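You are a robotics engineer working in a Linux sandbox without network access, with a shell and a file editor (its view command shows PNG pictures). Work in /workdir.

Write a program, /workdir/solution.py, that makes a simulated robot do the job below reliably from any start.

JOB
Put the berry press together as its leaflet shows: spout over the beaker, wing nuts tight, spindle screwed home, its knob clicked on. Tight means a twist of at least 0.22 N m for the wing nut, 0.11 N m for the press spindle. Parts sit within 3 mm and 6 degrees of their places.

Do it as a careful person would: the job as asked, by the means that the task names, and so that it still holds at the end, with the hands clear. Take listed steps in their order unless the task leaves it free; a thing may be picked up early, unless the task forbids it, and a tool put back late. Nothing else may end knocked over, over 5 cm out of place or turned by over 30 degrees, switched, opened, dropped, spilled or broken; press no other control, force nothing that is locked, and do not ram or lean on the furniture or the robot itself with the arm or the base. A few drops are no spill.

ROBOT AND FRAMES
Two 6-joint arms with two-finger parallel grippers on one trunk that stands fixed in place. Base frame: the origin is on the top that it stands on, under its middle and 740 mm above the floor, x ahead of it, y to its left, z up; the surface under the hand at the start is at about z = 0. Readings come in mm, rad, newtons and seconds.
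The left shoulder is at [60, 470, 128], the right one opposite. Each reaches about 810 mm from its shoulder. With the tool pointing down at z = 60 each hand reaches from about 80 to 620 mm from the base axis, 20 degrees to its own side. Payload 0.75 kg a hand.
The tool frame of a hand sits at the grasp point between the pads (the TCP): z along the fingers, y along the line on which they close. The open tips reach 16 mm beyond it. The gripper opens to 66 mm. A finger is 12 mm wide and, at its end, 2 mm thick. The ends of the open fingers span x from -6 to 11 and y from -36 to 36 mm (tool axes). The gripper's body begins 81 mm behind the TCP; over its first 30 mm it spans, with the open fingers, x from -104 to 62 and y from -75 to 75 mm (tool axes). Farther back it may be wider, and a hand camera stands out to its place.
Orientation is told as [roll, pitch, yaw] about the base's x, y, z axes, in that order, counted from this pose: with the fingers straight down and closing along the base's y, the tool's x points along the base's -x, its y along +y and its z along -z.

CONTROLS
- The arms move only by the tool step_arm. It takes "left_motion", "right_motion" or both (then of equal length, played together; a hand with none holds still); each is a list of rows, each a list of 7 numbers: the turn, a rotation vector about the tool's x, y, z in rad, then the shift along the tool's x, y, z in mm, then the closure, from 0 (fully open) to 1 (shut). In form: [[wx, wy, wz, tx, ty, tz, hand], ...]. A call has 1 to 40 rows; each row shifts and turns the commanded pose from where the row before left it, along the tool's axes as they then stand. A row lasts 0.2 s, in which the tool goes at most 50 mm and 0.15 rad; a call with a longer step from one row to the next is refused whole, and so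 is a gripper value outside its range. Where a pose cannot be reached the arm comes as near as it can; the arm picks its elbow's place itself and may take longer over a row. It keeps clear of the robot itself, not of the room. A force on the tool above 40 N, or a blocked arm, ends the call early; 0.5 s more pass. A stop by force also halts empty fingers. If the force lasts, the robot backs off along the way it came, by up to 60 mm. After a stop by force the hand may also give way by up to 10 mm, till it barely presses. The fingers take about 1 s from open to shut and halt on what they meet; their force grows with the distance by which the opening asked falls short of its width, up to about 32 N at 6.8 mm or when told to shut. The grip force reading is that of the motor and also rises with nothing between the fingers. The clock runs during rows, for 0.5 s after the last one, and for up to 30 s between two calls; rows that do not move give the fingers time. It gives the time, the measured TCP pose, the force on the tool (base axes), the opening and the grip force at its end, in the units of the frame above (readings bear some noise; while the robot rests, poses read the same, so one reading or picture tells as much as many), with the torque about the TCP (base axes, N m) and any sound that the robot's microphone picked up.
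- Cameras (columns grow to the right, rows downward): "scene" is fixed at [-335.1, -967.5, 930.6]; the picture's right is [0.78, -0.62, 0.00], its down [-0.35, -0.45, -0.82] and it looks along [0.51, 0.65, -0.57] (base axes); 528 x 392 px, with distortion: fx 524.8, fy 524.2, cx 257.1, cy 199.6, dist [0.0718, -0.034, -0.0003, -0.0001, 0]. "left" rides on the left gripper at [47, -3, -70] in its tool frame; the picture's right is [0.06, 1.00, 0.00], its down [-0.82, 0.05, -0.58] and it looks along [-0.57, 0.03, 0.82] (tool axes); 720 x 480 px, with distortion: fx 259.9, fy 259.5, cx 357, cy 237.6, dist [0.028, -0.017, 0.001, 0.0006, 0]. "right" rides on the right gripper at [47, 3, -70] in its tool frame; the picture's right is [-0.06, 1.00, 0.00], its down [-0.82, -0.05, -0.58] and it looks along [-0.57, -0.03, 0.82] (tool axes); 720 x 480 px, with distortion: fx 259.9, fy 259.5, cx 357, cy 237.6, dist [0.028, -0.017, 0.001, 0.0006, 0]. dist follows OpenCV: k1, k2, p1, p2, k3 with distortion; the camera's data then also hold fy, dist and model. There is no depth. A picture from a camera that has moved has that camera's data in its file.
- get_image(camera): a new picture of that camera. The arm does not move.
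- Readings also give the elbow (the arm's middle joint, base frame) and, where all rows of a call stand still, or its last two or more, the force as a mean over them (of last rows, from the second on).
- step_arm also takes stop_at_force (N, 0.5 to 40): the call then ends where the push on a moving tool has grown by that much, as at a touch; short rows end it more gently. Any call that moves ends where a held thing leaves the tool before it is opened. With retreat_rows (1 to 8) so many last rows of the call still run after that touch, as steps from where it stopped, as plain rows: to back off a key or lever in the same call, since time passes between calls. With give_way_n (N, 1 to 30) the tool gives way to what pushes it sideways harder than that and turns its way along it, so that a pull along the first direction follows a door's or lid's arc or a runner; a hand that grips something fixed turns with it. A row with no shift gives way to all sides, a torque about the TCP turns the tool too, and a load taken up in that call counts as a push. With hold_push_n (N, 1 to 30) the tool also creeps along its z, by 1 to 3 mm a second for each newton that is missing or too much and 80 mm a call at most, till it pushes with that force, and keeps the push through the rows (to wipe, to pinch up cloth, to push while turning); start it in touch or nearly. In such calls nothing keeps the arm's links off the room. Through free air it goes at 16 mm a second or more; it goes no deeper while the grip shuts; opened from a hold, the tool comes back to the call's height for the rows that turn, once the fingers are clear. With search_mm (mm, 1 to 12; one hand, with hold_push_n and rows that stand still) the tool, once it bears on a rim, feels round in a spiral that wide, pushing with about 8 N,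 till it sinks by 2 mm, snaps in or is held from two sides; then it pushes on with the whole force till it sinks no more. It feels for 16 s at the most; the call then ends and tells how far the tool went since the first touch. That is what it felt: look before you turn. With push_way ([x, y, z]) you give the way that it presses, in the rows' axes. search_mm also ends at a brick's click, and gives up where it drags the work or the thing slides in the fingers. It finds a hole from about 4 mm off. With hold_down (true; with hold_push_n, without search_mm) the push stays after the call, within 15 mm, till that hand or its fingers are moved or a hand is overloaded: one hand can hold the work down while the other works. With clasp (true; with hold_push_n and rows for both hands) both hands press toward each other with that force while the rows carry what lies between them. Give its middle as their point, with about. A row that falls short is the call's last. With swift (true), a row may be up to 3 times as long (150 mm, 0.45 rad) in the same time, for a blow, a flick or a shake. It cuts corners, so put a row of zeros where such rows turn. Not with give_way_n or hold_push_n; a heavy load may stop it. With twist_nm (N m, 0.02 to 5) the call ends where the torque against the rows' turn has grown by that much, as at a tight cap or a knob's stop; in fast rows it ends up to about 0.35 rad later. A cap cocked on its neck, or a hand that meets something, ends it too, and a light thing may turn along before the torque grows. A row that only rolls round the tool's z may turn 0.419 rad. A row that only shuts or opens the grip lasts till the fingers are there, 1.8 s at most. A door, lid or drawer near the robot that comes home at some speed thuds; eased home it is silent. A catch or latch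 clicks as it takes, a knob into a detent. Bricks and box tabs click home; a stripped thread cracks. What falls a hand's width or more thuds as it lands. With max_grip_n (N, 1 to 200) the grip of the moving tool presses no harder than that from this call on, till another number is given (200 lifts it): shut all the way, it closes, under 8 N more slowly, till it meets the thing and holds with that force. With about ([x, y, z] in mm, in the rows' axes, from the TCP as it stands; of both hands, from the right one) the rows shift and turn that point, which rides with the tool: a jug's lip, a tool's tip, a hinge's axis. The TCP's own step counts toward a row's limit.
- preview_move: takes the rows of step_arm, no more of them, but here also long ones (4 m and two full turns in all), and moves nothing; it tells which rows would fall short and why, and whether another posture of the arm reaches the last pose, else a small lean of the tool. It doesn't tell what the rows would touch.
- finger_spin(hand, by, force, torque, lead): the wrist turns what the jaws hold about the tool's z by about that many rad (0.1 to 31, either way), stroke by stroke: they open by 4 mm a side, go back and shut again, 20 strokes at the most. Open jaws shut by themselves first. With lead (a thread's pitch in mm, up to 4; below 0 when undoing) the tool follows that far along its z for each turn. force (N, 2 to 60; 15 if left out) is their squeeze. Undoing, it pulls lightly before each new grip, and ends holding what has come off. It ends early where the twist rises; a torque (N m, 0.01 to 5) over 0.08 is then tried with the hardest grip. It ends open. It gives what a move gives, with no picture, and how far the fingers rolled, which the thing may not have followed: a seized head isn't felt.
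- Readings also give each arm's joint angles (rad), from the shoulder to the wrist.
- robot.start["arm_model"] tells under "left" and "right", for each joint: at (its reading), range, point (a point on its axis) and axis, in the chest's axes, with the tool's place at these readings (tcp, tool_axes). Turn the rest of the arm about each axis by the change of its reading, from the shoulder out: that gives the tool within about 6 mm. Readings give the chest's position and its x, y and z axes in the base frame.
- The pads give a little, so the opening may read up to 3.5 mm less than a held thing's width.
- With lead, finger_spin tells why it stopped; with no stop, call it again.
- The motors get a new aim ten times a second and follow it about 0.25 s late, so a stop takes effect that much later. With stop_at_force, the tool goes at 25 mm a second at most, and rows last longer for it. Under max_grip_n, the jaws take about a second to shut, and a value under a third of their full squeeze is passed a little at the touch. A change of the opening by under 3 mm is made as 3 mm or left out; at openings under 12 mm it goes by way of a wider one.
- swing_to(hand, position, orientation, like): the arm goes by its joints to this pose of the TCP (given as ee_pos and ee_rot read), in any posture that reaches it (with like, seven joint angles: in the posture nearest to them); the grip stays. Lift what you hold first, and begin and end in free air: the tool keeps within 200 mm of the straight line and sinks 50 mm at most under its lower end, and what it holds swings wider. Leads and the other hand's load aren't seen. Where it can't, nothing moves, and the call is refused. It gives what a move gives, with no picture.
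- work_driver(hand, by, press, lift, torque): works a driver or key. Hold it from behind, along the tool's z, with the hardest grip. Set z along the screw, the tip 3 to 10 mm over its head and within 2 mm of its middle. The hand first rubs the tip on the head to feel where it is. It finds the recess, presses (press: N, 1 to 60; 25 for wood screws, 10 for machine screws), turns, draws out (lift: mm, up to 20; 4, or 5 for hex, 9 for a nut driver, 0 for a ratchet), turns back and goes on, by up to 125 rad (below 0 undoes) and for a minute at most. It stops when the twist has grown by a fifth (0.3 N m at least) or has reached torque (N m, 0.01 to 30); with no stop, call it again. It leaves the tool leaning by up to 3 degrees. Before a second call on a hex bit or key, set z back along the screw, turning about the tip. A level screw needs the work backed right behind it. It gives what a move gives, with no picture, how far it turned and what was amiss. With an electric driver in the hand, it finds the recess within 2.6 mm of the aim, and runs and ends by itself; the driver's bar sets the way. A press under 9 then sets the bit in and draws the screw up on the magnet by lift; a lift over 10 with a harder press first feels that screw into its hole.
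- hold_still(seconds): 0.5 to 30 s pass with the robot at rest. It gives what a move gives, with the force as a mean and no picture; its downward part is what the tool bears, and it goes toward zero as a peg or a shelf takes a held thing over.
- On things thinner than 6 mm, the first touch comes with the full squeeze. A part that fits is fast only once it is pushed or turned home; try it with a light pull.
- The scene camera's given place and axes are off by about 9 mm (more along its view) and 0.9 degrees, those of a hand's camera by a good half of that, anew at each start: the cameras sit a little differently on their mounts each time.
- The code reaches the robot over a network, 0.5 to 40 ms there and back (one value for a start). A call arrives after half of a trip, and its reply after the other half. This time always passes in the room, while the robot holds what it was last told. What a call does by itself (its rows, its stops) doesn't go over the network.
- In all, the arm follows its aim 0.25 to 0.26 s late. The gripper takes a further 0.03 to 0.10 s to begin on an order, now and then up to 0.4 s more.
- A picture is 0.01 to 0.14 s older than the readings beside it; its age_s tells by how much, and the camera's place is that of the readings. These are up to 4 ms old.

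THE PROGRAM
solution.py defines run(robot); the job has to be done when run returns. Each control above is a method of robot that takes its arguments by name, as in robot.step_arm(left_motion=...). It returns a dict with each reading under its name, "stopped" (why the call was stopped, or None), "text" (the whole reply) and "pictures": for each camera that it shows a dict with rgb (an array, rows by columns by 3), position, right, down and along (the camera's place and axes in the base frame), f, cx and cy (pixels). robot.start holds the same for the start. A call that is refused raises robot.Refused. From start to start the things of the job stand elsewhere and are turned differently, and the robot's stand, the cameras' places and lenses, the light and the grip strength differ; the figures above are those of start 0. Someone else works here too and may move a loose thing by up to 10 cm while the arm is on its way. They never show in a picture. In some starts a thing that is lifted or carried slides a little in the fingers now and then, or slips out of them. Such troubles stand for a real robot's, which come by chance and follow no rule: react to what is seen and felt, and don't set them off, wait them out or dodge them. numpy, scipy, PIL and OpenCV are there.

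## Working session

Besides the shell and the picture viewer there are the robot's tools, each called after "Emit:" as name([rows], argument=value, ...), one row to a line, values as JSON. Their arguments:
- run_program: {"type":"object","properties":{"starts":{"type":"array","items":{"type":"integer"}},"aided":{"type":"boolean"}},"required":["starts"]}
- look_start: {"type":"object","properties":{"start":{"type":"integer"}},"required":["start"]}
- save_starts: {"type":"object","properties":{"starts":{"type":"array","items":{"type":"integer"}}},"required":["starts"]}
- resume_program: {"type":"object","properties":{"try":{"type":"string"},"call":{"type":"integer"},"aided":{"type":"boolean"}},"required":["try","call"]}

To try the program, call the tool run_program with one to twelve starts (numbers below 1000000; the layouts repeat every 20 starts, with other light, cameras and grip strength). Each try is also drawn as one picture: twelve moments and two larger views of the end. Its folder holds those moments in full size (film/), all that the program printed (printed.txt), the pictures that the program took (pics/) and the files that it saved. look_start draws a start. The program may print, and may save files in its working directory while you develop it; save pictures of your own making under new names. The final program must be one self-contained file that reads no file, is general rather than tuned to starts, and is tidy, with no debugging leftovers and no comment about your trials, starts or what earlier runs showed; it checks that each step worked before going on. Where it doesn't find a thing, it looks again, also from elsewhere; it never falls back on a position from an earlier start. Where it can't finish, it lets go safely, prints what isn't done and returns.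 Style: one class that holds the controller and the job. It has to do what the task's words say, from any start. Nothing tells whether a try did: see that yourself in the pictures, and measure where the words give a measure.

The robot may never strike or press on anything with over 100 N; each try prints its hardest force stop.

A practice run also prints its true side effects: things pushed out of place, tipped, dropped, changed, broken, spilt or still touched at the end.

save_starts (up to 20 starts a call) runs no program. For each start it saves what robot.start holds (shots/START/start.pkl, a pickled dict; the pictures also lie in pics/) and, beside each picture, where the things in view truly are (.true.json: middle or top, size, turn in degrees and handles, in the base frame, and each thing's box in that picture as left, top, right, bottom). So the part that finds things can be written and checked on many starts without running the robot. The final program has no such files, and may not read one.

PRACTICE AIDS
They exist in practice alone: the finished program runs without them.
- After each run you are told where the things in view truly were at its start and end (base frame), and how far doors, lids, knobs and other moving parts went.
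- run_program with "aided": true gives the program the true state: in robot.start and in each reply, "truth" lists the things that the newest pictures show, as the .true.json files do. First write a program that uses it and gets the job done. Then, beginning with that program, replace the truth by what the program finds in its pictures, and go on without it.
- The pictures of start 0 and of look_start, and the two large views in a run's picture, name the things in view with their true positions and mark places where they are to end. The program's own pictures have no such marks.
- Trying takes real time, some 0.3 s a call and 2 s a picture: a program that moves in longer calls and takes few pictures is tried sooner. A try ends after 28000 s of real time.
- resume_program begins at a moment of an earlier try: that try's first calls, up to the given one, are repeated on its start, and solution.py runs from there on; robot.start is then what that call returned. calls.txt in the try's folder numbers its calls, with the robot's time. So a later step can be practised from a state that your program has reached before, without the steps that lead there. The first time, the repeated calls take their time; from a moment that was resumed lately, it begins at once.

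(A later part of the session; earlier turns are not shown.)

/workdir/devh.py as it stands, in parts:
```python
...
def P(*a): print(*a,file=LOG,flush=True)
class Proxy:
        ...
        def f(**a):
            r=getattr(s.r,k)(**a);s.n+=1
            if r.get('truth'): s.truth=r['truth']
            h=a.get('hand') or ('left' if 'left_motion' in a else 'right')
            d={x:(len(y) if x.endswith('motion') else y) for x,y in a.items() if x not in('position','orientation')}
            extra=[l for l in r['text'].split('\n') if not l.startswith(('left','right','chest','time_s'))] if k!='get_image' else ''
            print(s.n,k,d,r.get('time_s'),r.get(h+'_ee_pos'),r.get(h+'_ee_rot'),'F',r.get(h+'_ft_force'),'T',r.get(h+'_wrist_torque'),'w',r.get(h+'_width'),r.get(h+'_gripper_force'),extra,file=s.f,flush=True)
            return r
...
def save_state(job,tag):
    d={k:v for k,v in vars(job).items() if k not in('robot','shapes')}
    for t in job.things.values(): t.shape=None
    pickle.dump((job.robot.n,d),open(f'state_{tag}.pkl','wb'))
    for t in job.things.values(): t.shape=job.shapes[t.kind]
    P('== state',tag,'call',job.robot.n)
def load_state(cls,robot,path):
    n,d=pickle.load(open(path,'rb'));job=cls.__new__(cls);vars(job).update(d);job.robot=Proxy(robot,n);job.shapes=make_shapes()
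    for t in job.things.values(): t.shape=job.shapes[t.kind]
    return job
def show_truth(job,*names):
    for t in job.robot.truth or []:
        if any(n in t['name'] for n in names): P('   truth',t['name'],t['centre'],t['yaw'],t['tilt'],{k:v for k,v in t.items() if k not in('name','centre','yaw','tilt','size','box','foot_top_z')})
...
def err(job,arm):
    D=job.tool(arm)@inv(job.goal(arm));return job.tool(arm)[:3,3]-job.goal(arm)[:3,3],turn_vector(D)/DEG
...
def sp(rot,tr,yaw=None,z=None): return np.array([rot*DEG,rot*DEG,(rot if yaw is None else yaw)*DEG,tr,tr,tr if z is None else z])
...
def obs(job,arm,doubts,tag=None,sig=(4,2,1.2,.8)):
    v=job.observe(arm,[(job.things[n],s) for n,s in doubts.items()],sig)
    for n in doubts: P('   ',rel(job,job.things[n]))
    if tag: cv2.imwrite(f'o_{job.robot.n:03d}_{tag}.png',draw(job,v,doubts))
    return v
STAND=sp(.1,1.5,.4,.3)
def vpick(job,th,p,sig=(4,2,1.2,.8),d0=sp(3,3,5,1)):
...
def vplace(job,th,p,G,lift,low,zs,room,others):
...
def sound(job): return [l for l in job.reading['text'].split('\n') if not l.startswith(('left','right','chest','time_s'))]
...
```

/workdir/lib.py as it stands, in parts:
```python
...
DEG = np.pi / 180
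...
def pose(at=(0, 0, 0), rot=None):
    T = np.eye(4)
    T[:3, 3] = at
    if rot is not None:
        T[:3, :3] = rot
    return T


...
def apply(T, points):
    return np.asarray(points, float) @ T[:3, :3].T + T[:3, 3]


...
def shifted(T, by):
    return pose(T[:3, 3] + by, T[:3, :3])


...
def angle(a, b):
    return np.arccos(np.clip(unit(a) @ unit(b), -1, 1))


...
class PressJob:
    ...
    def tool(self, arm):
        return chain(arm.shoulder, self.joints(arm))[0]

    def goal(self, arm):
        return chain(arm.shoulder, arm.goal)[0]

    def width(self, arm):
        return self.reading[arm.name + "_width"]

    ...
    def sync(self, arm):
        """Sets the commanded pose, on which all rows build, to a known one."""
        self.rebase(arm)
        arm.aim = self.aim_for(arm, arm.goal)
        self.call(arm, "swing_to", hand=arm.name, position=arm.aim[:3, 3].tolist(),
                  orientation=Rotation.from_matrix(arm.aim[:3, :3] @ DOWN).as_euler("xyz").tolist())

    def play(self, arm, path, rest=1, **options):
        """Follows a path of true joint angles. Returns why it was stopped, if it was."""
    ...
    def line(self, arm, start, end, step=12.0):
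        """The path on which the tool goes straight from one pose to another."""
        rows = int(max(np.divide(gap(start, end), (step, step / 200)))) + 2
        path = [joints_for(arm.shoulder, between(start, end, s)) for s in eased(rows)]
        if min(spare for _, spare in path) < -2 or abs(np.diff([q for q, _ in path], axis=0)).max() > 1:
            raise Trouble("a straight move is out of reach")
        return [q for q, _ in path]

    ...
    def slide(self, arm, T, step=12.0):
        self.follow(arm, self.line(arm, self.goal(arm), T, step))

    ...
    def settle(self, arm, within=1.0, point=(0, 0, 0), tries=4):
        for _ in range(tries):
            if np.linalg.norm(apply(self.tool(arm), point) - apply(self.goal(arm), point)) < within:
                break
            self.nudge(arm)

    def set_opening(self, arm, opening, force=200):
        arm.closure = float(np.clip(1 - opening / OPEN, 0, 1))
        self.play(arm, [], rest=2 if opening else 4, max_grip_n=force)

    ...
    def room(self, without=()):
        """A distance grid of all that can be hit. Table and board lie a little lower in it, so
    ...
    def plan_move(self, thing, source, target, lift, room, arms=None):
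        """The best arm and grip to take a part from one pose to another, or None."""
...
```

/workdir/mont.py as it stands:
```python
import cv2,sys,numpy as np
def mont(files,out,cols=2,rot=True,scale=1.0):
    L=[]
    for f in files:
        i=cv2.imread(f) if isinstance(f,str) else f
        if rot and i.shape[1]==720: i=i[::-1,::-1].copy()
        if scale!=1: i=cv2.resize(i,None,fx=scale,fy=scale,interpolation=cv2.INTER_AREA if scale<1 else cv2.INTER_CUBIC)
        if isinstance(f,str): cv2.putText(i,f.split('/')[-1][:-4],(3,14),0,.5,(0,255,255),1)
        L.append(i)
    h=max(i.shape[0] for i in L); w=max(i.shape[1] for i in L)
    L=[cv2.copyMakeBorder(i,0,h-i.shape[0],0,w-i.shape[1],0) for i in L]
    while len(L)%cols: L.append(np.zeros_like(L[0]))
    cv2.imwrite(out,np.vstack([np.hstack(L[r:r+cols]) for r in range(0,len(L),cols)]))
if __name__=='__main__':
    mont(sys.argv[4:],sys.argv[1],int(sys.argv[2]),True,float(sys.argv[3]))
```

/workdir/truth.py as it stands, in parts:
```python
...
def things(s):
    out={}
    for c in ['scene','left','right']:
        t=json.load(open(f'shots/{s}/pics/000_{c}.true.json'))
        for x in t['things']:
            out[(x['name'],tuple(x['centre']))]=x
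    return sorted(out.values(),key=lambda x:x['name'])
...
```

```bash
cd /workdir && sed -n '/spgrip/,$p' runs/014_start0/log.txt | grep -v "knob\|block\|^    stand" | cut -c1-170 | head -120
```

```text
== state spgrip call 195
k 0 None w 31.2 30.4 roll 120 -0.07 [3.7, 3.9, 2.2] [ 0.16 -0.64 -0.98] [-0.26 -0.02  0.21]
    spindle [  0.03   0.31 166.43] tilt 0.3 yaw -77.0 sc 0.55 ev 165
    bar [ -0.38   0.42 165.21] tilt 0.2 yaw -0.4 sc 0.55 ev 418
   truth press stand [342.0, -73.0, 109.0] -90.0 0 {}
   truth cross bar [372.0, -73.0, 185.0] -90.0 0 {}
   truth press spindle [372.0, -73.0, 220.0] 95.0 0 {}
k 1 None w 30.4 30.2 roll 120 -0.07 [1.5, 0.9, -0.4] [ 0.46 -1.33 -1.15] [-0.05  0.15  0.13]
    spindle [  0.47   0.14 165.38] tilt 0.3 yaw -77.0 sc 0.55 ev 168
    bar [  0.01   0.23 164.96] tilt 0.1 yaw -0.5 sc 0.56 ev 426
   truth press stand [342.0, -73.0, 109.0] -90.0 0 {}
   truth cross bar [372.0, -73.0, 185.0] -90.0 0 {}
   truth press spindle [372.0, -73.0, 219.0] -25.0 0 {}
k 2 None w 30.6 31.0 roll 120 -0.11 [4.4, 5.6, 2.7] [ 1.02 -1.61  1.8 ] [ 0.01 -0.22  0.43]
    spindle [  0.65   0.09 164.04] tilt 0.2 yaw -77.0 sc 0.55 ev 158
    bar [  0.36   0.11 164.68] tilt 0.1 yaw -0.6 sc 0.57 ev 414
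   truth press stand [342.0, -73.0, 109.0] -90.0 0 {}
   truth cross bar [372.0, -74.0, 185.0] -90.0 0 {}
   truth press spindle [372.0, -74.0, 218.0] -147.0 0 {}
k 3 None w 31.0 31.0 roll 120 -0.04 [0.7, -2.5, 0.2] [-0.26 -1.43  3.01] [ 0.18 -0.29  0.34]
    spindle [  0.84  -0.14 163.  ] tilt 0.2 yaw -77.0 sc 0.56 ev 157
    bar [  0.53  -0.11 164.65] tilt 0.2 yaw -0.5 sc 0.57 ev 415
   truth press stand [342.0, -73.0, 109.0] -90.0 0 {}
   truth cross bar [372.0, -74.0, 185.0] -90.0 0 {}
   truth press spindle [372.0, -74.0, 217.0] 94.0 0 {}
k 4 None w 31.0 31.2 roll 120 -0.09 [3.8, 3.8, 1.1] [ 0.82 -0.46  3.58] [ 0.37 -0.61  0.44]
    spindle [  0.62  -0.03 162.03] tilt 0.1 yaw -77.0 sc 0.55 ev 157
    bar [  0.16   0.16 164.66] tilt 0.1 yaw -0.6 sc 0.56 ev 417
   truth press stand [342.0, -73.0, 109.0] -90.0 0 {}
   truth cross bar [372.0, -73.0, 185.0] -91.0 0 {}
   truth press spindle [372.0, -73.0, 216.0] -26.0 0 {}
k 5 None w 30.7 29.9 roll 119 -0.07 [2.2, 2.1, 5.9] [ 3.62  0.38 -3.  ] [-0.3  -0.06  0.62]
    spindle [ -0.34  -0.47 161.23] tilt 0.3 yaw -77.0 sc 0.53 ev 165
    bar [ -0.97  -0.63 164.83] tilt 0.1 yaw -0.1 sc 0.54 ev 435
   truth press stand [342.0, -73.0, 109.0] -90.0 0 {}
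   truth cross bar [371.0, -72.0, 185.0] -90.0 0 {}
   truth press spindle [371.0, -72.0, 215.0] -145.0 0 {}
k 6 None w 30.6 29.6 roll 119 -0.07 [3.3, 2.1, 6.4] [ 4.29 -0.52 -5.44] [-0.6  -0.08  0.44]
    spindle [ -0.68  -0.63 160.08] tilt 0.3 yaw -77.0 sc 0.54 ev 167
    bar [ -1.15  -0.77 164.67] tilt 0.2 yaw -0.0 sc 0.55 ev 433
   truth press stand [342.0, -73.0, 109.0] -90.0 0 {}
   truth cross bar [371.0, -72.0, 185.0] -90.0 0 {}
   truth press spindle [371.0, -72.0, 214.0] 95.0 0 {}
k 7 None w 30.2 29.9 roll 119 -0.09 [1.5, 1.4, -1.1] [ 4.35 -0.6  -3.92] [-0.35 -0.13  0.4 ]
    spindle [ -0.8   -0.7  159.07] tilt 0.3 yaw -77.0 sc 0.54 ev 163
    bar [ -1.22  -0.77 164.58] tilt 0.2 yaw -0.0 sc 0.54 ev 426
   truth press stand [342.0, -73.0, 109.0] -90.0 0 {}
   truth cross bar [371.0, -72.0, 185.0] -90.0 0 {}
   truth press spindle [371.0, -72.0, 213.0] -25.0 0 {}
k 8 None w 30.7 30.4 roll 119 -0.05 [1.3, 1.3, -0.6] [ 2.35 -0.98 -0.82] [-0.34 -0.03  0.63]
    spindle [ -0.81  -0.81 158.03] tilt 0.2 yaw -77.0 sc 0.55 ev 158
    bar [ -1.14  -0.82 164.57] tilt 0.2 yaw -0.0 sc 0.54 ev 418
   truth press stand [342.0, -73.0, 109.0] -90.0 0 {}
   truth cross bar [371.0, -72.0, 185.0] -90.0 0 {}
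   truth press spindle [371.0, -72.0, 212.0] -145.0 0 {}
k 9 None w 30.7 30.7 roll 119 -0.08 [-0.2, -1.6, -0.2] [ 3.05 -1.24  1.37] [-0.15 -0.43  0.5 ]
    spindle [ -0.73  -0.66 156.74] tilt 0.1 yaw -77.0 sc 0.55 ev 155
    bar [ -0.98  -0.49 164.32] tilt 0.1 yaw -0.1 sc 0.54 ev 418
   truth press stand [342.0, -73.0, 109.0] -90.0 0 {}
   truth cross bar [371.0, -72.0, 185.0] -90.0 0 {}
   truth press spindle [371.0, -72.0, 211.0] 95.0 0 {}
k 10 None w 31.0 31.0 roll 119 -0.06 [3.8, 3.1, 0.6] [ 4.35 -1.19  3.04] [ 0.23 -0.69  0.63]
    spindle [ -0.73  -0.36 155.97] tilt 0.0 yaw -77.0 sc 0.57 ev 157
    bar [ -1.03  -0.03 164.35] tilt 0.2 yaw -0.4 sc 0.57 ev 425
   truth press stand [342.0, -73.0, 109.0] -90.0 0 {}
   truth cross bar [372.0, -72.0, 185.0] -90.0 0 {}
   truth press spindle [372.0, -72.0, 210.0] -25.0 0 {}
k 11 stopped in row 18 (right hand): the torque grew by the amount asked; the commanded pose is now the measured one w 31.4 30.9 roll 113 0.03 [1.9, 3.0, 1.9] [0. 0. 0.] 
    spindle [ -1.06  -0.24 154.58] tilt 0.1 yaw -77.0 sc 0.55 ev 153
    bar [ -1.3   -0.09 164.18] tilt 0.1 yaw 0.0 sc 0.57 ev 432
   truth cross bar [372.0, -72.0, 185.0] -90.0 0 {}
   truth press spindle [372.0, -72.0, 209.0] -138.0 0 {}
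== state spstop call 259
tw 0 None q6 -10.5 [-0.14  0.12 -0.15  0.24 -0.22  0.48] -0.13 [-1.4, -2.8, 1.0] []
   truth press spindle [372.0, -72.0, 209.0] -138.0 1 {}
tw 1 None q6 -8.8 [-0.14  0.12 -0.15  0.24 -0.16  0.19] -0.04 [0.4, 1.8, 4.5] []
   truth press spindle [372.0, -72.0, 209.0] -138.0 1 {}
tw 2 None q6 -7.6 [-0.14  0.12 -0.15  0.24 -0.16  0.42] -0.09 [-2.0, -2.4, -0.2] []
   truth press spindle [372.0, -72.0, 209.0] -138.0 1 {}
tw 3 None q6 -6.4 [-0.14  0.12 -0.15  0.24 -0.16  0.65] -0.16 [-2.4, -4.3, 0.4] []
   truth press spindle [372.0, -72.0, 209.0] -139.0 0 {}
tw 4 None q6 -5.0 [-0.14  0.12 -0.03  0.24 -0.16  0.71] -0.19 [-2.1, -3.9, 0.8] []
   truth press spindle [372.0, -72.0, 209.0] -140.0 0 {}
tw 5 None q6 -3.6 [-0.14  0.12 -0.03  0.35 -0.16  0.77] -0.17 [0.2, -0.5, 1.7] []
   truth press spindle [372.0, -72.0, 209.0] -141.0 0 {}
tw 6 None q6 -2.2 [-0.26  0.06 -0.03  0.41 -0.16  0.77] -0.19 [-0.6, -2.1, 1.0] []
   truth press spindle [372.0, -72.0, 209.0] -142.0 0 {}
tw 7 None q6 -1.1 [-0.26  0.06 -0.03  0.41 -0.16  1.11] -0.24 [-0.4, -0.9, 0.6] []
   truth press spindle [372.0, -72.0, 209.0] -143.0 0 {}
tw 8 None q6 -0.0 [-0.26  0.06 -0.03  0.41 -0.16  1.45] -0.24 [0.5, -0.8, 1.3] []
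   truth press spindle [372.0, -72.0, 209.0] -144.0 0 {}
tw 9 None q6 1.5 [-0.14  0.06 -0.03  0.41 -0.16  1.4 ] -0.22 [0.3, -0.6, 1.7] []
   truth press spindle [372.0, -72.0, 209.0] -145.0 1 {}
tw 10 None q6 3.1 [-0.14  0.06 -0.03  0.52 -0.16  1.23] -0.27 [-1.5, -3.9, 0.7] []
   truth press spindle [372.0, -72.0, 209.0] -146.0 1 {}
tw 11 None q6 4.5 [-0.14  0.06 -0.03  0.52 -0.22  1.23] -0.24 [3.0, 0.5, 1.8] []
   truth press spindle [372.0, -72.0, 209.0] -147.0 1 {}
tw 12 None q6 5.9 [-0.14  0.06 -0.03  0.52 -0.22  1.28] -0.27 [-0.1, -2.7, -0.4] []
   truth press spindle [372.0, -72.0, 209.0] -148.0 1 {}
tw 13 None q6 7.2 [-0.14  0.06  0.08  0.52 -0.22  1.4 ] -0.3 [-1.2, -2.5, 0.2] []
   truth press spindle [373.0, -72.0, 209.0] -150.0 2 {}
tw 14 None q6 8.7 [-0.14  0.06  0.08  0.52 -0.22  1.34] -0.25 [-1.6, -2.2, 0.3] []
   truth press spindle [373.0, -72.0, 209.0] -151.0 2 {}
tw 15 None q6 9.8 [-0.14  0.06  0.08  0.52 -0.22  1.68] -0.32 [-1.4, -4.0, -0.7] []
   truth press spindle [373.0, -72.0, 209.0] -152.0 2 {}
```

```bash
cd /workdir
ls runs/014_start0/*.png | head -50 | tr '\n' ' '; python3 - <<'E'
import cv2,glob,numpy as np
fs=sorted(glob.glob('/workdir/runs/014_start0/pics/*.png'))
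print(len(fs),[f.split('/')[-1] for f in fs[:20]])
from mont import mont
mont([fs[6],fs[10],fs[13],fs[-1]],'v/m.png',2,True,1.2)
E
```

```text
runs/014_start0/film.png runs/014_start0/o_160_stand.png runs/014_start0/o_164_pre.png runs/014_start0/o_166_near.png runs/014_start0/o_170_held.png runs/014_start0/o_173_hover.png runs/014_start0/o_175_low.png runs/014_start0/o_177_low.png runs/014_start0/o_179_low.png runs/014_start0/o_181_low.png runs/014_start0/o_183_down.png runs/014_start0/o_185_down.png runs/014_start0/o_187_rel.png runs/014_start0/o_192_above.png runs/014_start0/o_195_at.png runs/014_start0/o_199_turned.png runs/014_start0/o_204_turned.png runs/014_start0/o_209_turned.png runs/014_start0/o_214_turned.png runs/014_start0/o_219_turned.png runs/014_start0/o_224_turned.png runs/014_start0/o_229_turned.png runs/014_start0/o_234_turned.png runs/014_start0/o_239_turned.png runs/014_start0/o_244_turned.png runs/014_start0/o_249_turned.png runs/014_start0/o_254_turned.png 43 ['188_right.png', '191_right.png', '196_left.png', '198_left.png', '202_left.png', '206_left.png', '208_left.png', '210_left.png', '212_left.png', '214_left.png', '216_left.png', '218_left.png', '220_left.png', '226_right.png', '229_right.png', '234_right.png', '239_right.png', '245_right.png', '251_right.png', '256_right.png']
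```

View /workdir/v/m.png

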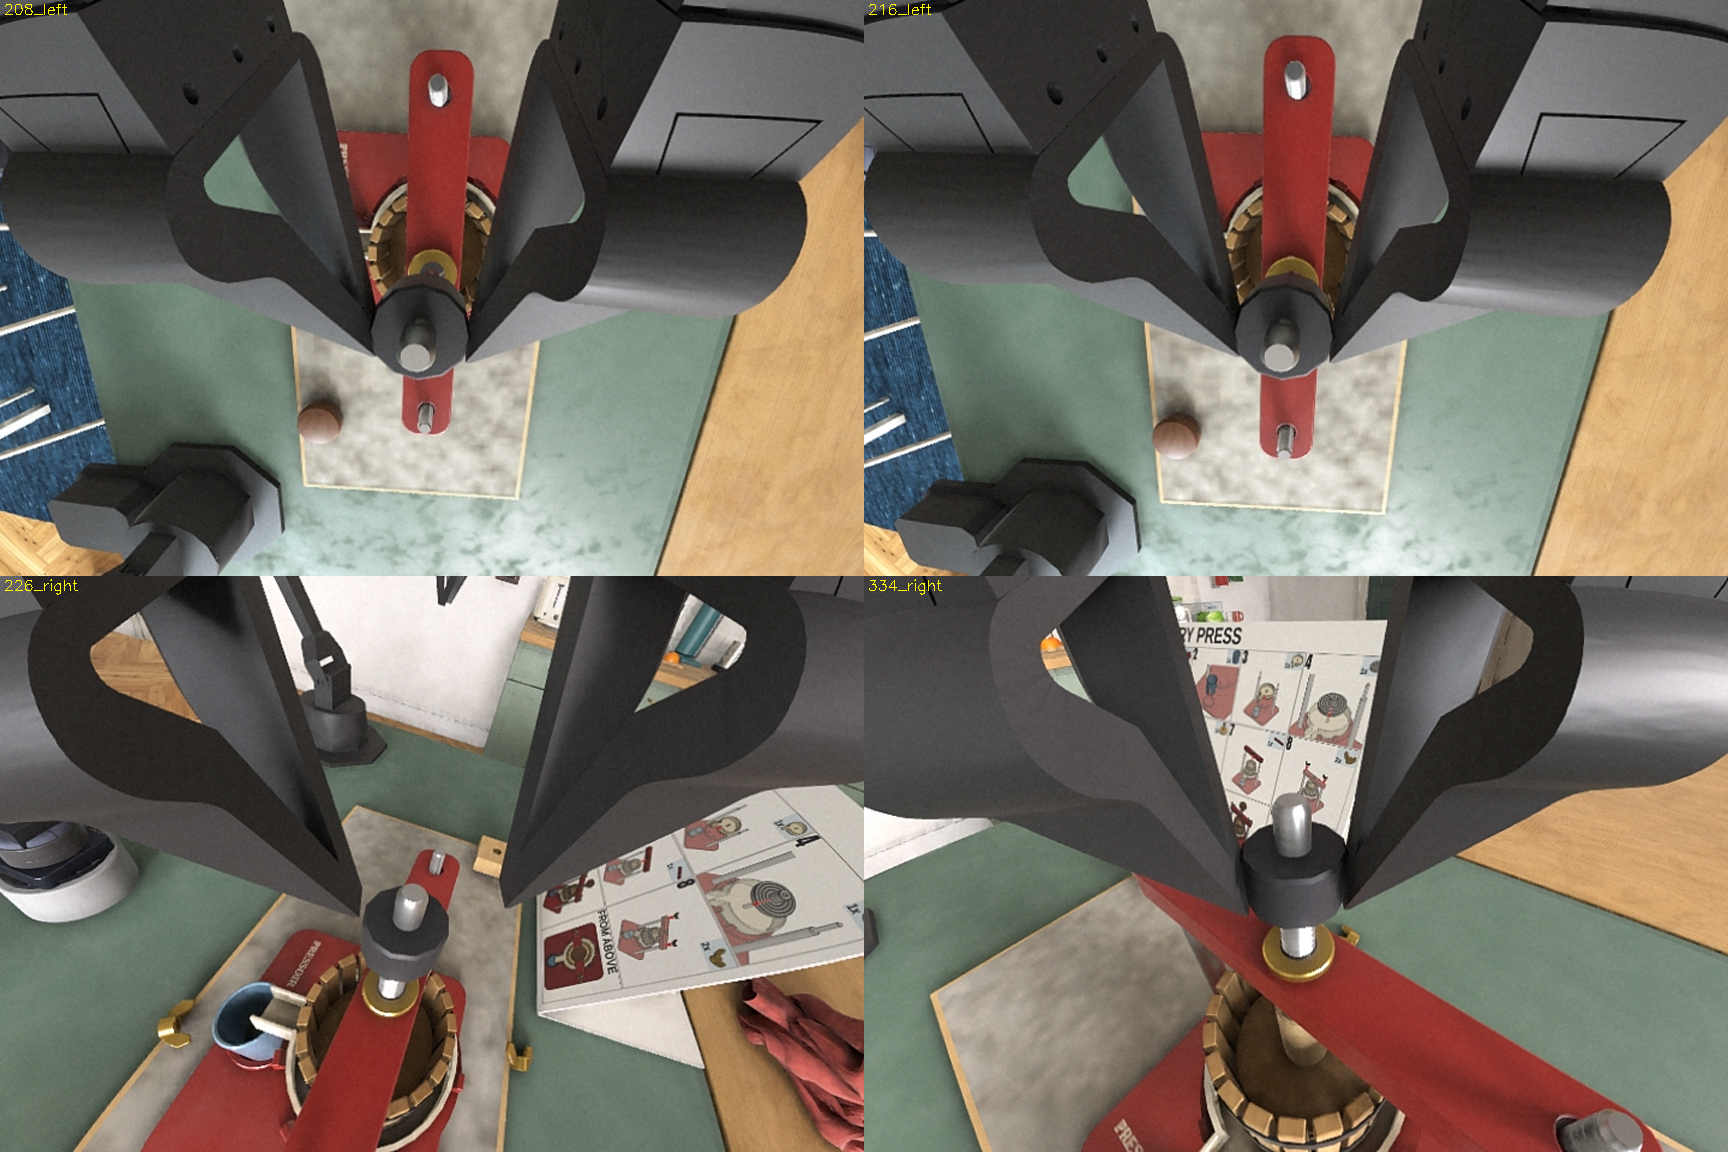

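```bash
cd /workdir && cat > exp8.py <<'E'
def run(robot):
    job=load_state(PressJob,robot,'/workdir/runs/014_start0/state_spstop.pkl');st=job.things['stand'];job.reading=robot.start
    arm=job.arms[1];job.sync(arm);job.slide(arm,shifted(job.goal(arm),40*Z))
    th=job.things['knob'];spi=job.things['spindle'];O=dict(stand=STAND,bar=sp(.1,.3),spindle=sp(.1,.3))
    obs(job,arm,O,'sp')
    G=spi.pose@pose([0,0,75.3]);room=job.room([th]);p=job.plan_move(th,th.pose,G,28,room)
    P(p.arm.name,p.cost,angle((th.pose@p.pick)[:3,2],-Z)/DEG,angle((G@p.place)[:3,2],-Z)/DEG)
    vpick(job,th,p);arm=p.arm
    vplace(job,th,p,G,28,249,(246,),room,O)
    save_state(job,'knoblow')
    for k in range(24):
        s=job.play(arm,job.line(arm,job.goal(arm),shifted(job.goal(arm),-2*Z)),rest=3)
        P('k',k,s,*err(job,arm),job.reading[arm.name+'_ft_force'],job.width(arm),sound(job));obs(job,arm,{th.name:sp(2,1),**O},'down');show_truth(job,'knob')
        if s or 'click' in job.reading['text']: break
    for k in range(3):
        s=job.play(arm,job.line(arm,job.goal(arm),shifted(job.goal(arm),-2*Z)),rest=3)
        P('k',k,s,*err(job,arm),job.reading[arm.name+'_ft_force'],job.width(arm),sound(job));obs(job,arm,{th.name:sp(2,1),**O},'down');show_truth(job,'knob')
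    job.slide(arm,job.tool(arm));job.set_opening(arm,66);arm.held=None;job.slide(arm,shifted(job.goal(arm),40*Z));obs(job,arm,{th.name:sp(2,1),**O},'end');show_truth(job,'knob','spindle')
E
cat lib.py devh.py exp8.py > solution.py
```

```text
(no output)
```

Emit:
resume_program(try="014_start0", call=259, aided=true)

```text
start 0: the program ran to its end; ended at 627 s after 84 calls; force stops 0; side effects: none; picture: runs/015_start0/film.png
truly, at the start (base frame, mm): press stand middle [342.0, -73.0, 109.0], turned -90.0 degrees; juice beaker middle [240.0, 273.0, 30.0], turned 68.0 degrees; juice pan middle [407.0, 122.0, 20.0], turned -90.0 degrees; drain disc middle [256.0, 135.0, 21.0], turned -25.0 degrees; stave basket middle [422.0, -258.0, 44.0], turned -90.0 degrees; pressing plate middle [479.0, -420.0, 40.0], turned 85.0 degrees; cross bar middle [325.0, -308.0, 20.0], turned -90.0 degrees; wing nut middle [505.0, -19.0, 11.0], turned -161.0 degrees; wing nut middle [205.0, -89.0, 17.0], turned 126.0 degrees; press spindle middle [349.0, 249.0, 21.0], turned -83.0 degrees; spindle knob middle [232.0, -306.0, 21.0], turned -122.0 degrees; spindle block middle [441.0, 239.0, 24.0], turned -90.0 degrees; berry press leaflet middle [614.0, 246.0, 133.0], turned -88.0 degrees; berry press board middle [347.0, -73.0, 5.0], turned -90.0 degrees
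truly, at the end (base frame, mm): press stand middle [342.0, -73.0, 109.0], turned -90.0 degrees; juice beaker middle [275.0, -73.0, 45.0], turned 99.0 degrees; juice pan middle [357.0, -70.0, 82.0], turned -90.0 degrees; drain disc middle [372.0, -70.0, 87.0], turned -72.0 degrees; stave basket middle [371.0, -71.0, 110.0], turned -2.0 degrees; pressing plate middle [371.0, -72.0, 130.0], turned 129.0 degrees; cross bar middle [371.0, -73.0, 185.0], turned -90.0 degrees; wing nut middle [505.0, -18.0, 10.0], turned -166.0 degrees; wing nut middle [205.0, -89.0, 17.0], turned 126.0 degrees; press spindle middle [371.0, -73.0, 209.0], turned -138.0 degrees; spindle knob middle [372.0, -73.0, 253.0], turned -110.0 degrees; berry press board middle [347.0, -73.0, 5.0], turned -90.0 degrees; spindle block middle [441.0, 239.0, 24.0], turned -90.0 degrees
```

```bash
cd /workdir && cat runs/015_start0/log.txt | grep -v "block\|^    stand\|^    bar" | cut -c1-170 | head -150
```

```text
    spindle [ -0.81  -0.19 154.72] tilt 0.1 yaw -77.0 sc 0.56 ev 127
right 0.16276096535549864 15.00003755473226 14.963465520962046
    knob [ 231.68 -141.54   -2.26] tilt 0.2 yaw 0.0 sc 0.59 ev 134
   truth spindle knob [232.0, -306.0, 21.0] -122.0 0 {}
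[ 231.82 -306.22   19.09]
    knob [ 231.94 -141.7    -2.14] tilt 0.3 yaw -0.0 sc 0.58 ev 155
at [0.2  0.94 2.98] [ 0.11 -0.08 -0.3 ]
shut 53.6 32.1 [0.16 1.17 2.39] [ 0.37 -0.23 -0.38]
    knob [ 232.75 -142.79   37.7 ] tilt 0.6 yaw 0.8 sc 0.57 ev 151
   truth spindle knob [231.0, -307.0, 61.0] -121.0 0 {}
    knob [  0.05  -0.23 255.83] tilt 0.4 yaw 15.0 sc 0.58 ev 152
    spindle [ -0.79  -0.12 154.77] tilt 0.1 yaw -77.0 sc 0.50 ev 42
   truth spindle knob [372.0, -73.0, 277.0] -108.0 1 {}
    knob [  0.4    1.57 247.33] tilt 0.6 yaw 15.3 sc 0.56 ev 151
    spindle [ -0.87  -0.11 154.86] tilt 0.1 yaw -77.0 sc 0.57 ev 23
   truth spindle knob [373.0, -73.0, 269.0] -108.0 1 {}
e [-0.56 -0.44  1.66]
    knob [  0.71   0.13 250.52] tilt 0.2 yaw 15.5 sc 0.57 ev 152
    spindle [ -0.86  -0.1  154.98] tilt 0.1 yaw -77.0 sc 0.56 ev 32
   truth spindle knob [372.0, -73.0, 272.0] -108.0 1 {}
e [ 0.95 -0.27 -1.52]
    knob [  0.47   0.76 245.65] tilt 0.1 yaw 15.0 sc 0.55 ev 151
    spindle [ -0.87  -0.1  155.01] tilt 0.1 yaw -77.0 sc 0.57 ev 22
   truth spindle knob [373.0, -73.0, 267.0] -109.0 1 {}
e [ 0.33 -0.5   3.34]
z 246 [-0.22  0.31 -2.64] [-0.02  0.09 -0.38] [7.1, 9.5, 4.4] []
    knob [  0.59   0.52 243.22] tilt 0.3 yaw 15.4 sc 0.57 ev 153
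    spindle [ -0.86  -0.07 155.03] tilt 0.1 yaw -77.0 sc 0.62 ev 20
   truth spindle knob [372.0, -73.0, 264.0] -109.0 1 {}
== state knoblow call 285
k 0 None [-1.71 -1.56  0.96] [ 0.26 -0.12 -0.39] [6.8, 8.8, 4.5] 53.6 []
    knob [  2.36  -0.9  245.73] tilt 0.3 yaw 15.5 sc 0.56 ev 152
    spindle [ -0.85  -0.08 155.06] tilt 0.1 yaw -77.0 sc 0.57 ev 20
   truth spindle knob [371.0, -75.0, 267.0] -109.0 1 {}
k 1 None [-1.54 -1.35  1.94] [ 0.35 -0.19 -0.4 ] [7.1, 7.9, 4.5] 53.6 []
    knob [  1.85  -0.49 244.6 ] tilt 0.4 yaw 15.4 sc 0.55 ev 152
    spindle [ -0.87  -0.07 155.1 ] tilt 0.1 yaw -77.0 sc 0.58 ev 20
   truth spindle knob [371.0, -74.0, 266.0] -109.0 0 {}
k 2 None [-1.42 -1.19  3.74] [ 0.71 -0.47 -0.41] [5.6, 7.7, 6.0] 53.6 []
    knob [  1.49  -0.16 243.85] tilt 0.9 yaw 15.5 sc 0.56 ev 151
    spindle [ -0.92  -0.03 155.17] tilt 0.1 yaw -77.0 sc 0.59 ev 20
   truth spindle knob [371.0, -74.0, 265.0] -109.0 0 {}
k 3 None [-1.51 -1.31  5.3 ] [ 0.89 -0.61 -0.42] [5.6, 7.7, 5.4] 53.6 []
    knob [  1.56  -0.21 244.01] tilt 1.1 yaw 15.9 sc 0.56 ev 153
    spindle [ -0.91  -0.04 155.19] tilt 0.1 yaw -77.0 sc 0.62 ev 20
   truth spindle knob [371.0, -74.0, 265.0] -109.0 1 {}
k 4 None [-1.64 -1.47  7.86] [ 1.07 -0.75 -0.43] [5.4, 7.4, 7.9] 53.6 []
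    knob [  1.46  -0.15 243.87] tilt 1.3 yaw 16.0 sc 0.55 ev 153
    spindle [ -0.92  -0.04 155.22] tilt 0.1 yaw -77.0 sc 0.63 ev 20
   truth spindle knob [371.0, -74.0, 265.0] -109.0 1 {}
k 5 None [-1.67 -1.51  9.76] [ 1.3  -0.93 -0.44] [5.8, 8.5, 7.3] 53.6 []
    knob [  1.55  -0.35 244.1 ] tilt 1.6 yaw 15.9 sc 0.56 ev 152
    spindle [ -0.9   -0.04 155.23] tilt 0.1 yaw -77.0 sc 0.61 ev 20
   truth spindle knob [371.0, -74.0, 265.0] -109.0 1 {}
k 6 None [-2.3  -1.66 11.52] [ 1.64 -1.15 -0.15] [5.6, 8.0, 8.8] 53.6 []
    knob [  1.46  -0.31 243.91] tilt 2.1 yaw 16.3 sc 0.56 ev 153
    spindle [ -0.89  -0.06 155.25] tilt 0.1 yaw -77.0 sc 0.60 ev 21
   truth spindle knob [371.0, -75.0, 265.0] -108.0 1 {}
k 7 None [-2.35 -1.72 13.56] [ 1.77 -1.26 -0.15] [4.9, 6.9, 9.8] 53.6 []
    knob [  1.49  -0.47 243.94] tilt 2.2 yaw 16.5 sc 0.57 ev 153
    spindle [ -0.86  -0.13 155.24] tilt 0.1 yaw -77.0 sc 0.59 ev 21
   truth spindle knob [371.0, -75.0, 265.0] -108.0 2 {}
k 8 None [-2.69 -2.16 15.3 ] [ 2.09 -1.5  -0.17] [5.5, 6.4, 11.2] 53.6 []
    knob [  1.28  -0.42 243.62] tilt 2.7 yaw 16.5 sc 0.57 ev 153
    spindle [ -0.87  -0.1  155.29] tilt 0.1 yaw -77.0 sc 0.59 ev 23
   truth spindle knob [370.0, -75.0, 265.0] -108.0 2 {}
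k 9 None [-2.51 -1.94 17.29] [ 2.41 -1.75 -0.18] [5.1, 6.4, 13.5] 53.6 []
    knob [  1.48  -0.52 243.74] tilt 2.9 yaw 16.5 sc 0.56 ev 153
    spindle [ -0.8   -0.17 155.27] tilt 0.1 yaw -77.0 sc 0.60 ev 23
   truth spindle knob [370.0, -75.0, 265.0] -108.0 2 {}
k 10 None [-2.56 -2.01 19.42] [ 2.5  -1.82 -0.19] [4.3, 4.4, 12.9] 53.6 []
    knob [  1.48  -0.44 243.81] tilt 3.0 yaw 16.1 sc 0.56 ev 153
    spindle [ -0.83  -0.07 155.33] tilt 0.1 yaw -77.0 sc 0.58 ev 23
   truth spindle knob [371.0, -75.0, 265.0] -108.0 3 {}
k 11 None [-2.69 -2.17 21.42] [ 2.81 -2.07 -0.2 ] [4.7, 6.9, 15.5] 53.6 []
    knob [  1.45  -0.5  243.69] tilt 3.5 yaw 15.8 sc 0.55 ev 152
    spindle [ -0.82  -0.14 155.34] tilt 0.1 yaw -77.0 sc 0.58 ev 23
   truth spindle knob [370.0, -75.0, 265.0] -108.0 3 {}
k 12 None [-2.7  -2.18 23.25] [ 2.9  -2.14 -0.2 ] [3.2, 5.0, 15.5] 53.6 []
    knob [  1.3   -0.27 243.5 ] tilt 3.5 yaw 15.5 sc 0.57 ev 152
    spindle [ -0.87  -0.08 155.4 ] tilt 0.0 yaw -77.0 sc 0.63 ev 23
   truth spindle knob [371.0, -75.0, 265.0] -108.0 3 {}
k 13 None [-2.6  -2.07 25.38] [ 3.31 -2.46 -0.22] [4.5, 6.3, 16.6] 53.6 []
    knob [  1.34  -0.47 243.47] tilt 3.9 yaw 15.3 sc 0.57 ev 152
    spindle [ -0.86  -0.15 155.39] tilt 0.1 yaw -77.0 sc 0.63 ev 23
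   truth spindle knob [371.0, -75.0, 265.0] -108.0 4 {}
k 14 None [-3.26 -2.58 27.17] [ 3.52 -2.55 -0.22] [3.6, 6.0, 18.0] 53.6 []
    knob [  1.26  -0.65 243.28] tilt 5.1 yaw 15.2 sc 0.58 ev 150
    spindle [ -0.85  -0.24 155.37] tilt 0.1 yaw -77.0 sc 0.60 ev 23
   truth spindle knob [370.0, -75.0, 265.0] -108.0 5 {}
k 15 None [-3.55 -3.76 25.87] [ 3.39 -2.45 -0.29] [3.1, 4.1, 17.0] 53.1 []
    knob [  1.36  -0.55 242.97] tilt 14.2 yaw 16.6 sc 0.65 ev 153
    spindle [ -0.98  -0.21 155.48] tilt 0.0 yaw -77.0 sc 0.53 ev 19
   truth spindle knob [369.0, -77.0, 264.0] -107.0 15 {}
k 16 None [-3.7  -3.95 26.68] [ 3.39 -2.45 -0.3 ] [2.6, 2.3, 17.6] 53.0 []
    knob [  1.11  -0.43 242.63] tilt 18.1 yaw 17.3 sc 0.63 ev 152
    spindle [ -0.95  -0.11 155.53] tilt 0.0 yaw -77.0 sc 0.57 ev 17
   truth spindle knob [369.0, -77.0, 263.0] -106.0 20 {}
k 17 None [-3.39 -3.73 28.23] [ 3.51 -2.75 -0.28] [1.6, 1.7, 18.7] 53.0 []
    knob [  0.93  -0.41 242.56] tilt 18.8 yaw 17.4 sc 0.66 ev 151
    spindle [ -0.94  -0.02 155.58] tilt 0.0 yaw -77.0 sc 0.56 ev 17
   truth spindle knob [369.0, -77.0, 263.0] -106.0 20 {}
k 18 None [-3.25 -2.58 26.26] [ 3.24 -2.63 -0.29] [1.4, 2.6, 16.7] 53.0 []
    knob [ -1.23  -0.07 238.44] tilt 19.2 yaw 17.0 sc 0.64 ev 151
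    spindle [ -0.76  -0.26 155.43] tilt 0.0 yaw -77.0 sc 0.54 ev 15
   truth spindle knob [369.0, -76.0, 259.0] -106.0 21 {}
k 19 None [-3.22 -2.55 27.87] [ 3.53 -2.82 -0.41] [2.7, 4.4, 18.9] 53.0 []
    knob [ -1.2    0.17 238.25] tilt 19.6 yaw 16.6 sc 0.63 ev 153
    spindle [ -0.73  -0.23 155.45] tilt 0.0 yaw -77.0 sc 0.55 ev 15
   truth spindle knob [369.0, -76.0, 259.0] -106.0 21 {}
k 20 None [-3.37 -2.75 29.63] [ 3.57 -2.85 -0.42] [0.9, 1.8, 19.5] 53.0 []
    knob [ -1.17   0.18 238.36] tilt 19.5 yaw 15.9 sc 0.62 ev 151
    spindle [ -0.73  -0.22 155.49] tilt 0.0 yaw -77.0 sc 0.57 ev 15
   truth spindle knob [369.0, -76.0, 259.0] -106.0 21 {}
k 21 None [-3.13 -2.45 31.76] [ 3.66 -2.92 -0.42] [1.3, 2.0, 21.0] 53.0 []
    knob [ -1.18   0.13 238.38] tilt 19.2 yaw 16.0 sc 0.63 ev 153
    spindle [ -0.72  -0.26 155.51] tilt 0.0 yaw -77.0 sc 0.55 ev 16
   truth spindle knob [369.0, -76.0, 259.0] -106.0 21 {}
k 22 None [-3.12 -2.45 33.76] [ 4.11 -3.28 -0.43] [2.0, 2.9, 22.2] 53.0 []
    knob [ -1.17   0.1  238.27] tilt 19.4 yaw 15.5 sc 0.63 ev 153
    spindle [ -0.63  -0.29 155.49] tilt 0.0 yaw -77.0 sc 0.57 ev 18
   truth spindle knob [369.0, -76.0, 259.0] -106.0 21 {}
k 23 None [-3.14 -2.49 36.53] [ 4.48 -3.56 -0.44] [1.5, 3.4, 26.1] 53.0 []
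    knob [ -1.07   0.07 238.34] tilt 19.2 yaw 15.2 sc 0.62 ev 152
    spindle [ -0.67  -0.24 155.56] tilt 0.0 yaw -77.0 sc 0.56 ev 18
   truth spindle knob [369.0, -76.0, 259.0] -106.0 21 {}
k 0 None [-2.98 -2.29 37.92] [ 4.57 -3.63 -0.45] [0.8, 2.1, 26.5] 53.0 []
    knob [ -0.97   0.05 238.3 ] tilt 18.9 yaw 14.8 sc 0.66 ev 152
    spindle [ -0.68  -0.24 155.6 ] tilt 0.0 yaw -77.0 sc 0.56 ev 19
   truth spindle knob [369.0, -76.0, 259.0] -106.0 20 {}
k 1 None [-2.9  -2.2  39.03] [ 4.79 -3.81 -0.46] [0.7, 2.5, 27.7] 53.0 []
    knob [ -0.93   0.07 238.39] tilt 18.8 yaw 14.0 sc 0.63 ev 151
    spindle [ -0.63  -0.3  155.58] tilt 0.0 yaw -77.0 sc 0.55 ev 21
   truth spindle knob [369.0, -76.0, 259.0] -106.0 20 {}
k 2 None [-2.84 -2.12 40.44] [ 4.79 -3.81 -0.46] [1.2, 1.2, 27.1] 53.0 []
    knob [ -1.     0.1  238.31] tilt 18.7 yaw 13.4 sc 0.63 ev 152
    spindle [ -0.59  -0.32 155.59] tilt 0.0 yaw -77.0 sc 0.51 ev 22
   truth spindle knob [369.0, -76.0, 259.0] -106.0 20 {}
    knob [ -2.45   0.78 235.12] tilt 17.2 yaw 12.0 sc 0.36 ev 157
    spindle [ -0.59  -0.32 155.59] tilt 0.0 yaw -77.0 sc 0.00 ev 0
   truth press spindle [371.0, -73.0, 209.0] -138.0 0 {}
   truth spindle knob [372.0, -73.0, 253.0] -110.0 0 {}
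```

```bash
cd /workdir && grep -ci "click" runs/015_start0/replies.txt; tail -5 runs/015_start0/replies.txt | cut -c1-250; tail -3 runs/015_start0/calls.txt
cat > exp9.py <<'E'
def run(robot):
    job=load_state(PressJob,robot,'/workdir/runs/015_start0/state_knoblow.pkl');st=job.things['stand'];job.reading=robot.start
    arm=job.arms[1];arm.held=None;arm.closure=0;job.sync(arm)
    th=job.things['knob'];spi=job.things['spindle'];O=dict(stand=STAND,bar=sp(.1,.3))
    th.pose=spi.pose@pose([0,0,77]);th.base=st
    D=lambda:dict(knob=sp(.3,.3,.1,2),**O)
    obs(job,arm,D(),'sp');show_truth(job,'knob')
    job.set_opening(arm,0)
    T=job.goal(arm);top=apply(th.pose,23*Z);T=pose(top-16*T[:3,2],T[:3,:3])
    job.slide(arm,shifted(T,8*Z),4);job.settle(arm);obs(job,arm,D(),'sp');show_truth(job,'knob')
    for f in (8,14,20,26,30):
        way=(job.tool(arm)[:3,:3].T@-Z).tolist()
        s=job.play(arm,[],rest=12,hold_push_n=f,push_way=way)
        P('push',f,s,job.tool(arm)[:3,3],job.reading['right_ft_force'],sound(job));obs(job,arm,D(),'push');show_truth(job,'knob','press stand','press spindle')
        if 'click' in job.reading['text']: break
    job.sync(arm);job.slide(arm,shifted(job.goal(arm),30*Z));job.set_opening(arm,66);obs(job,arm,D(),'end');show_truth(job,'knob','spindle')
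E
cat lib.py devh.py exp9.py > solution.py
```

```text
0
339 get_image {'camera': 'right'} None None None F None T None w None None 
340 step_arm {'right_motion': 6} 624.5 [367.7, -73.4, 263.3] [-0.084, -0.379, 1.066] F [6.5, 7.9, 3.3] T [-0.07, 0.13, 0.01] w 53.0 29.4 []
341 step_arm {'right_motion': 2, 'max_grip_n': 200} 625.6 [367.7, -73.5, 263.4] [-0.084, -0.379, 1.066] F [3.9, 4.0, 1.2] T [0.04, -0.04, 0.07] w 65.9 0.2 []
342 step_arm {'right_motion': 6} 627.4 [367.7, -73.0, 300.0] [-0.08, -0.371, 1.063] F [-5.1, -6.6, -5.8] T [0.15, -0.05, -0.01] w 65.9 0.1 []
343 get_image {'camera': 'right'} None None None F None T None w None None 
341 625.6 s step_arm
342 627.4 s step_arm
343 627.4 s get_image
```

Emit:
resume_program(try="015_start0", call=343, aided=true)

```text
start 0: the program ran to its end; ended at 662 s after 20 calls; force stops 0; side effects: none; picture: runs/016_start0/film.png
truly, at the start (base frame, mm): press stand middle [342.0, -73.0, 109.0], turned -90.0 degrees; juice beaker middle [240.0, 273.0, 30.0], turned 68.0 degrees; juice pan middle [407.0, 122.0, 20.0], turned -90.0 degrees; drain disc middle [256.0, 135.0, 21.0], turned -25.0 degrees; stave basket middle [422.0, -258.0, 44.0], turned -90.0 degrees; pressing plate middle [479.0, -420.0, 40.0], turned 85.0 degrees; cross bar middle [325.0, -308.0, 20.0], turned -90.0 degrees; wing nut middle [505.0, -19.0, 11.0], turned -161.0 degrees; wing nut middle [205.0, -89.0, 17.0], turned 126.0 degrees; press spindle middle [349.0, 249.0, 21.0], turned -83.0 degrees; spindle knob middle [232.0, -306.0, 21.0], turned -122.0 degrees; spindle block middle [441.0, 239.0, 24.0], turned -90.0 degrees; berry press leaflet middle [614.0, 246.0, 133.0], turned -88.0 degrees; berry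 press board middle [347.0, -73.0, 5.0], turned -90.0 degrees
truly, at the end (base frame, mm): press stand middle [342.0, -73.0, 109.0], turned -90.0 degrees; juice beaker middle [275.0, -73.0, 45.0], turned 99.0 degrees; juice pan middle [357.0, -70.0, 82.0], turned -90.0 degrees; stave basket middle [371.0, -71.0, 110.0], turned -2.0 degrees; pressing plate middle [371.0, -72.0, 130.0], turned 129.0 degrees; cross bar middle [372.0, -73.0, 185.0], turned -90.0 degrees; wing nut middle [505.0, -18.0, 10.0], turned -166.0 degrees; wing nut middle [205.0, -89.0, 17.0], turned 126.0 degrees; press spindle middle [372.0, -73.0, 209.0], turned -138.0 degrees; spindle knob middle [372.0, -73.0, 251.0], turned -110.0 degrees; berry press board middle [347.0, -73.0, 5.0], turned -90.0 degrees; spindle block middle [441.0, 239.0, 24.0], turned -90.0 degrees
```

```bash
cd /workdir && cat runs/016_start0/log.txt | grep -v "block\|^    stand\|^    bar" | cut -c1-250 | head -60
```

```text
    knob [ -0.56  -0.04 231.58] tilt 0.2 yaw -77.0 sc 0.59 ev 146
   truth spindle knob [372.0, -73.0, 253.0] -110.0 0 {}
    knob [ -0.56   0.05 231.35] tilt 0.6 yaw -77.0 sc 0.56 ev 130
   truth spindle knob [372.0, -73.0, 253.0] -110.0 0 {}
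push 8 None [367.27 -79.65 281.53] [3.8, 5.0, 10.7] []
    knob [ -0.65   0.05 230.62] tilt 1.5 yaw -77.0 sc 0.49 ev 132
   truth press stand [342.0, -73.0, 109.0] -90.0 0 {}
   truth press spindle [371.0, -73.0, 209.0] -138.0 0 {}
   truth spindle knob [371.0, -73.0, 252.0] -110.0 3 {}
push 14 None [367.02 -79.58 281.36] [2.4, 3.1, 17.5] ['heard: snap']
    knob [ -0.7   -0.05 230.51] tilt 1.5 yaw -77.0 sc 0.53 ev 134
   truth press stand [342.0, -73.0, 109.0] -90.0 0 {}
   truth press spindle [371.0, -73.0, 209.0] -138.0 0 {}
   truth spindle knob [371.0, -73.0, 251.0] -110.0 0 {}
push 20 None [366.47 -79.72 281.18] [-0.3, 1.1, 23.0] []
    knob [ -0.7    0.03 230.55] tilt 1.4 yaw -77.0 sc 0.51 ev 131
   truth press stand [342.0, -73.0, 109.0] -90.0 0 {}
   truth press spindle [372.0, -73.0, 209.0] -138.0 0 {}
   truth spindle knob [372.0, -73.0, 251.0] -110.0 0 {}
push 26 None [366.94 -80.48 280.68] [0.8, 1.5, 31.2] []
    knob [ -0.74   0.12 230.72] tilt 1.6 yaw -77.0 sc 0.50 ev 133
   truth press stand [342.0, -73.0, 109.0] -90.0 0 {}
   truth press spindle [372.0, -73.0, 209.0] -138.0 0 {}
   truth spindle knob [372.0, -73.0, 251.0] -110.0 0 {}
push 30 None [368.22 -80.52 280.65] [-1.0, 0.6, 33.9] []
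    knob [ -0.79   0.41 230.96] tilt 1.7 yaw -77.0 sc 0.48 ev 130
   truth press stand [342.0, -73.0, 109.0] -90.0 0 {}
   truth press spindle [372.0, -73.0, 209.0] -138.0 1 {}
   truth spindle knob [373.0, -73.0, 251.0] -110.0 1 {}
    knob [ -0.61   0.14 229.74] tilt 1.2 yaw -77.0 sc 0.58 ev 146
   truth press spindle [372.0, -73.0, 209.0] -138.0 0 {}
   truth spindle knob [372.0, -73.0, 251.0] -110.0 0 {}
```

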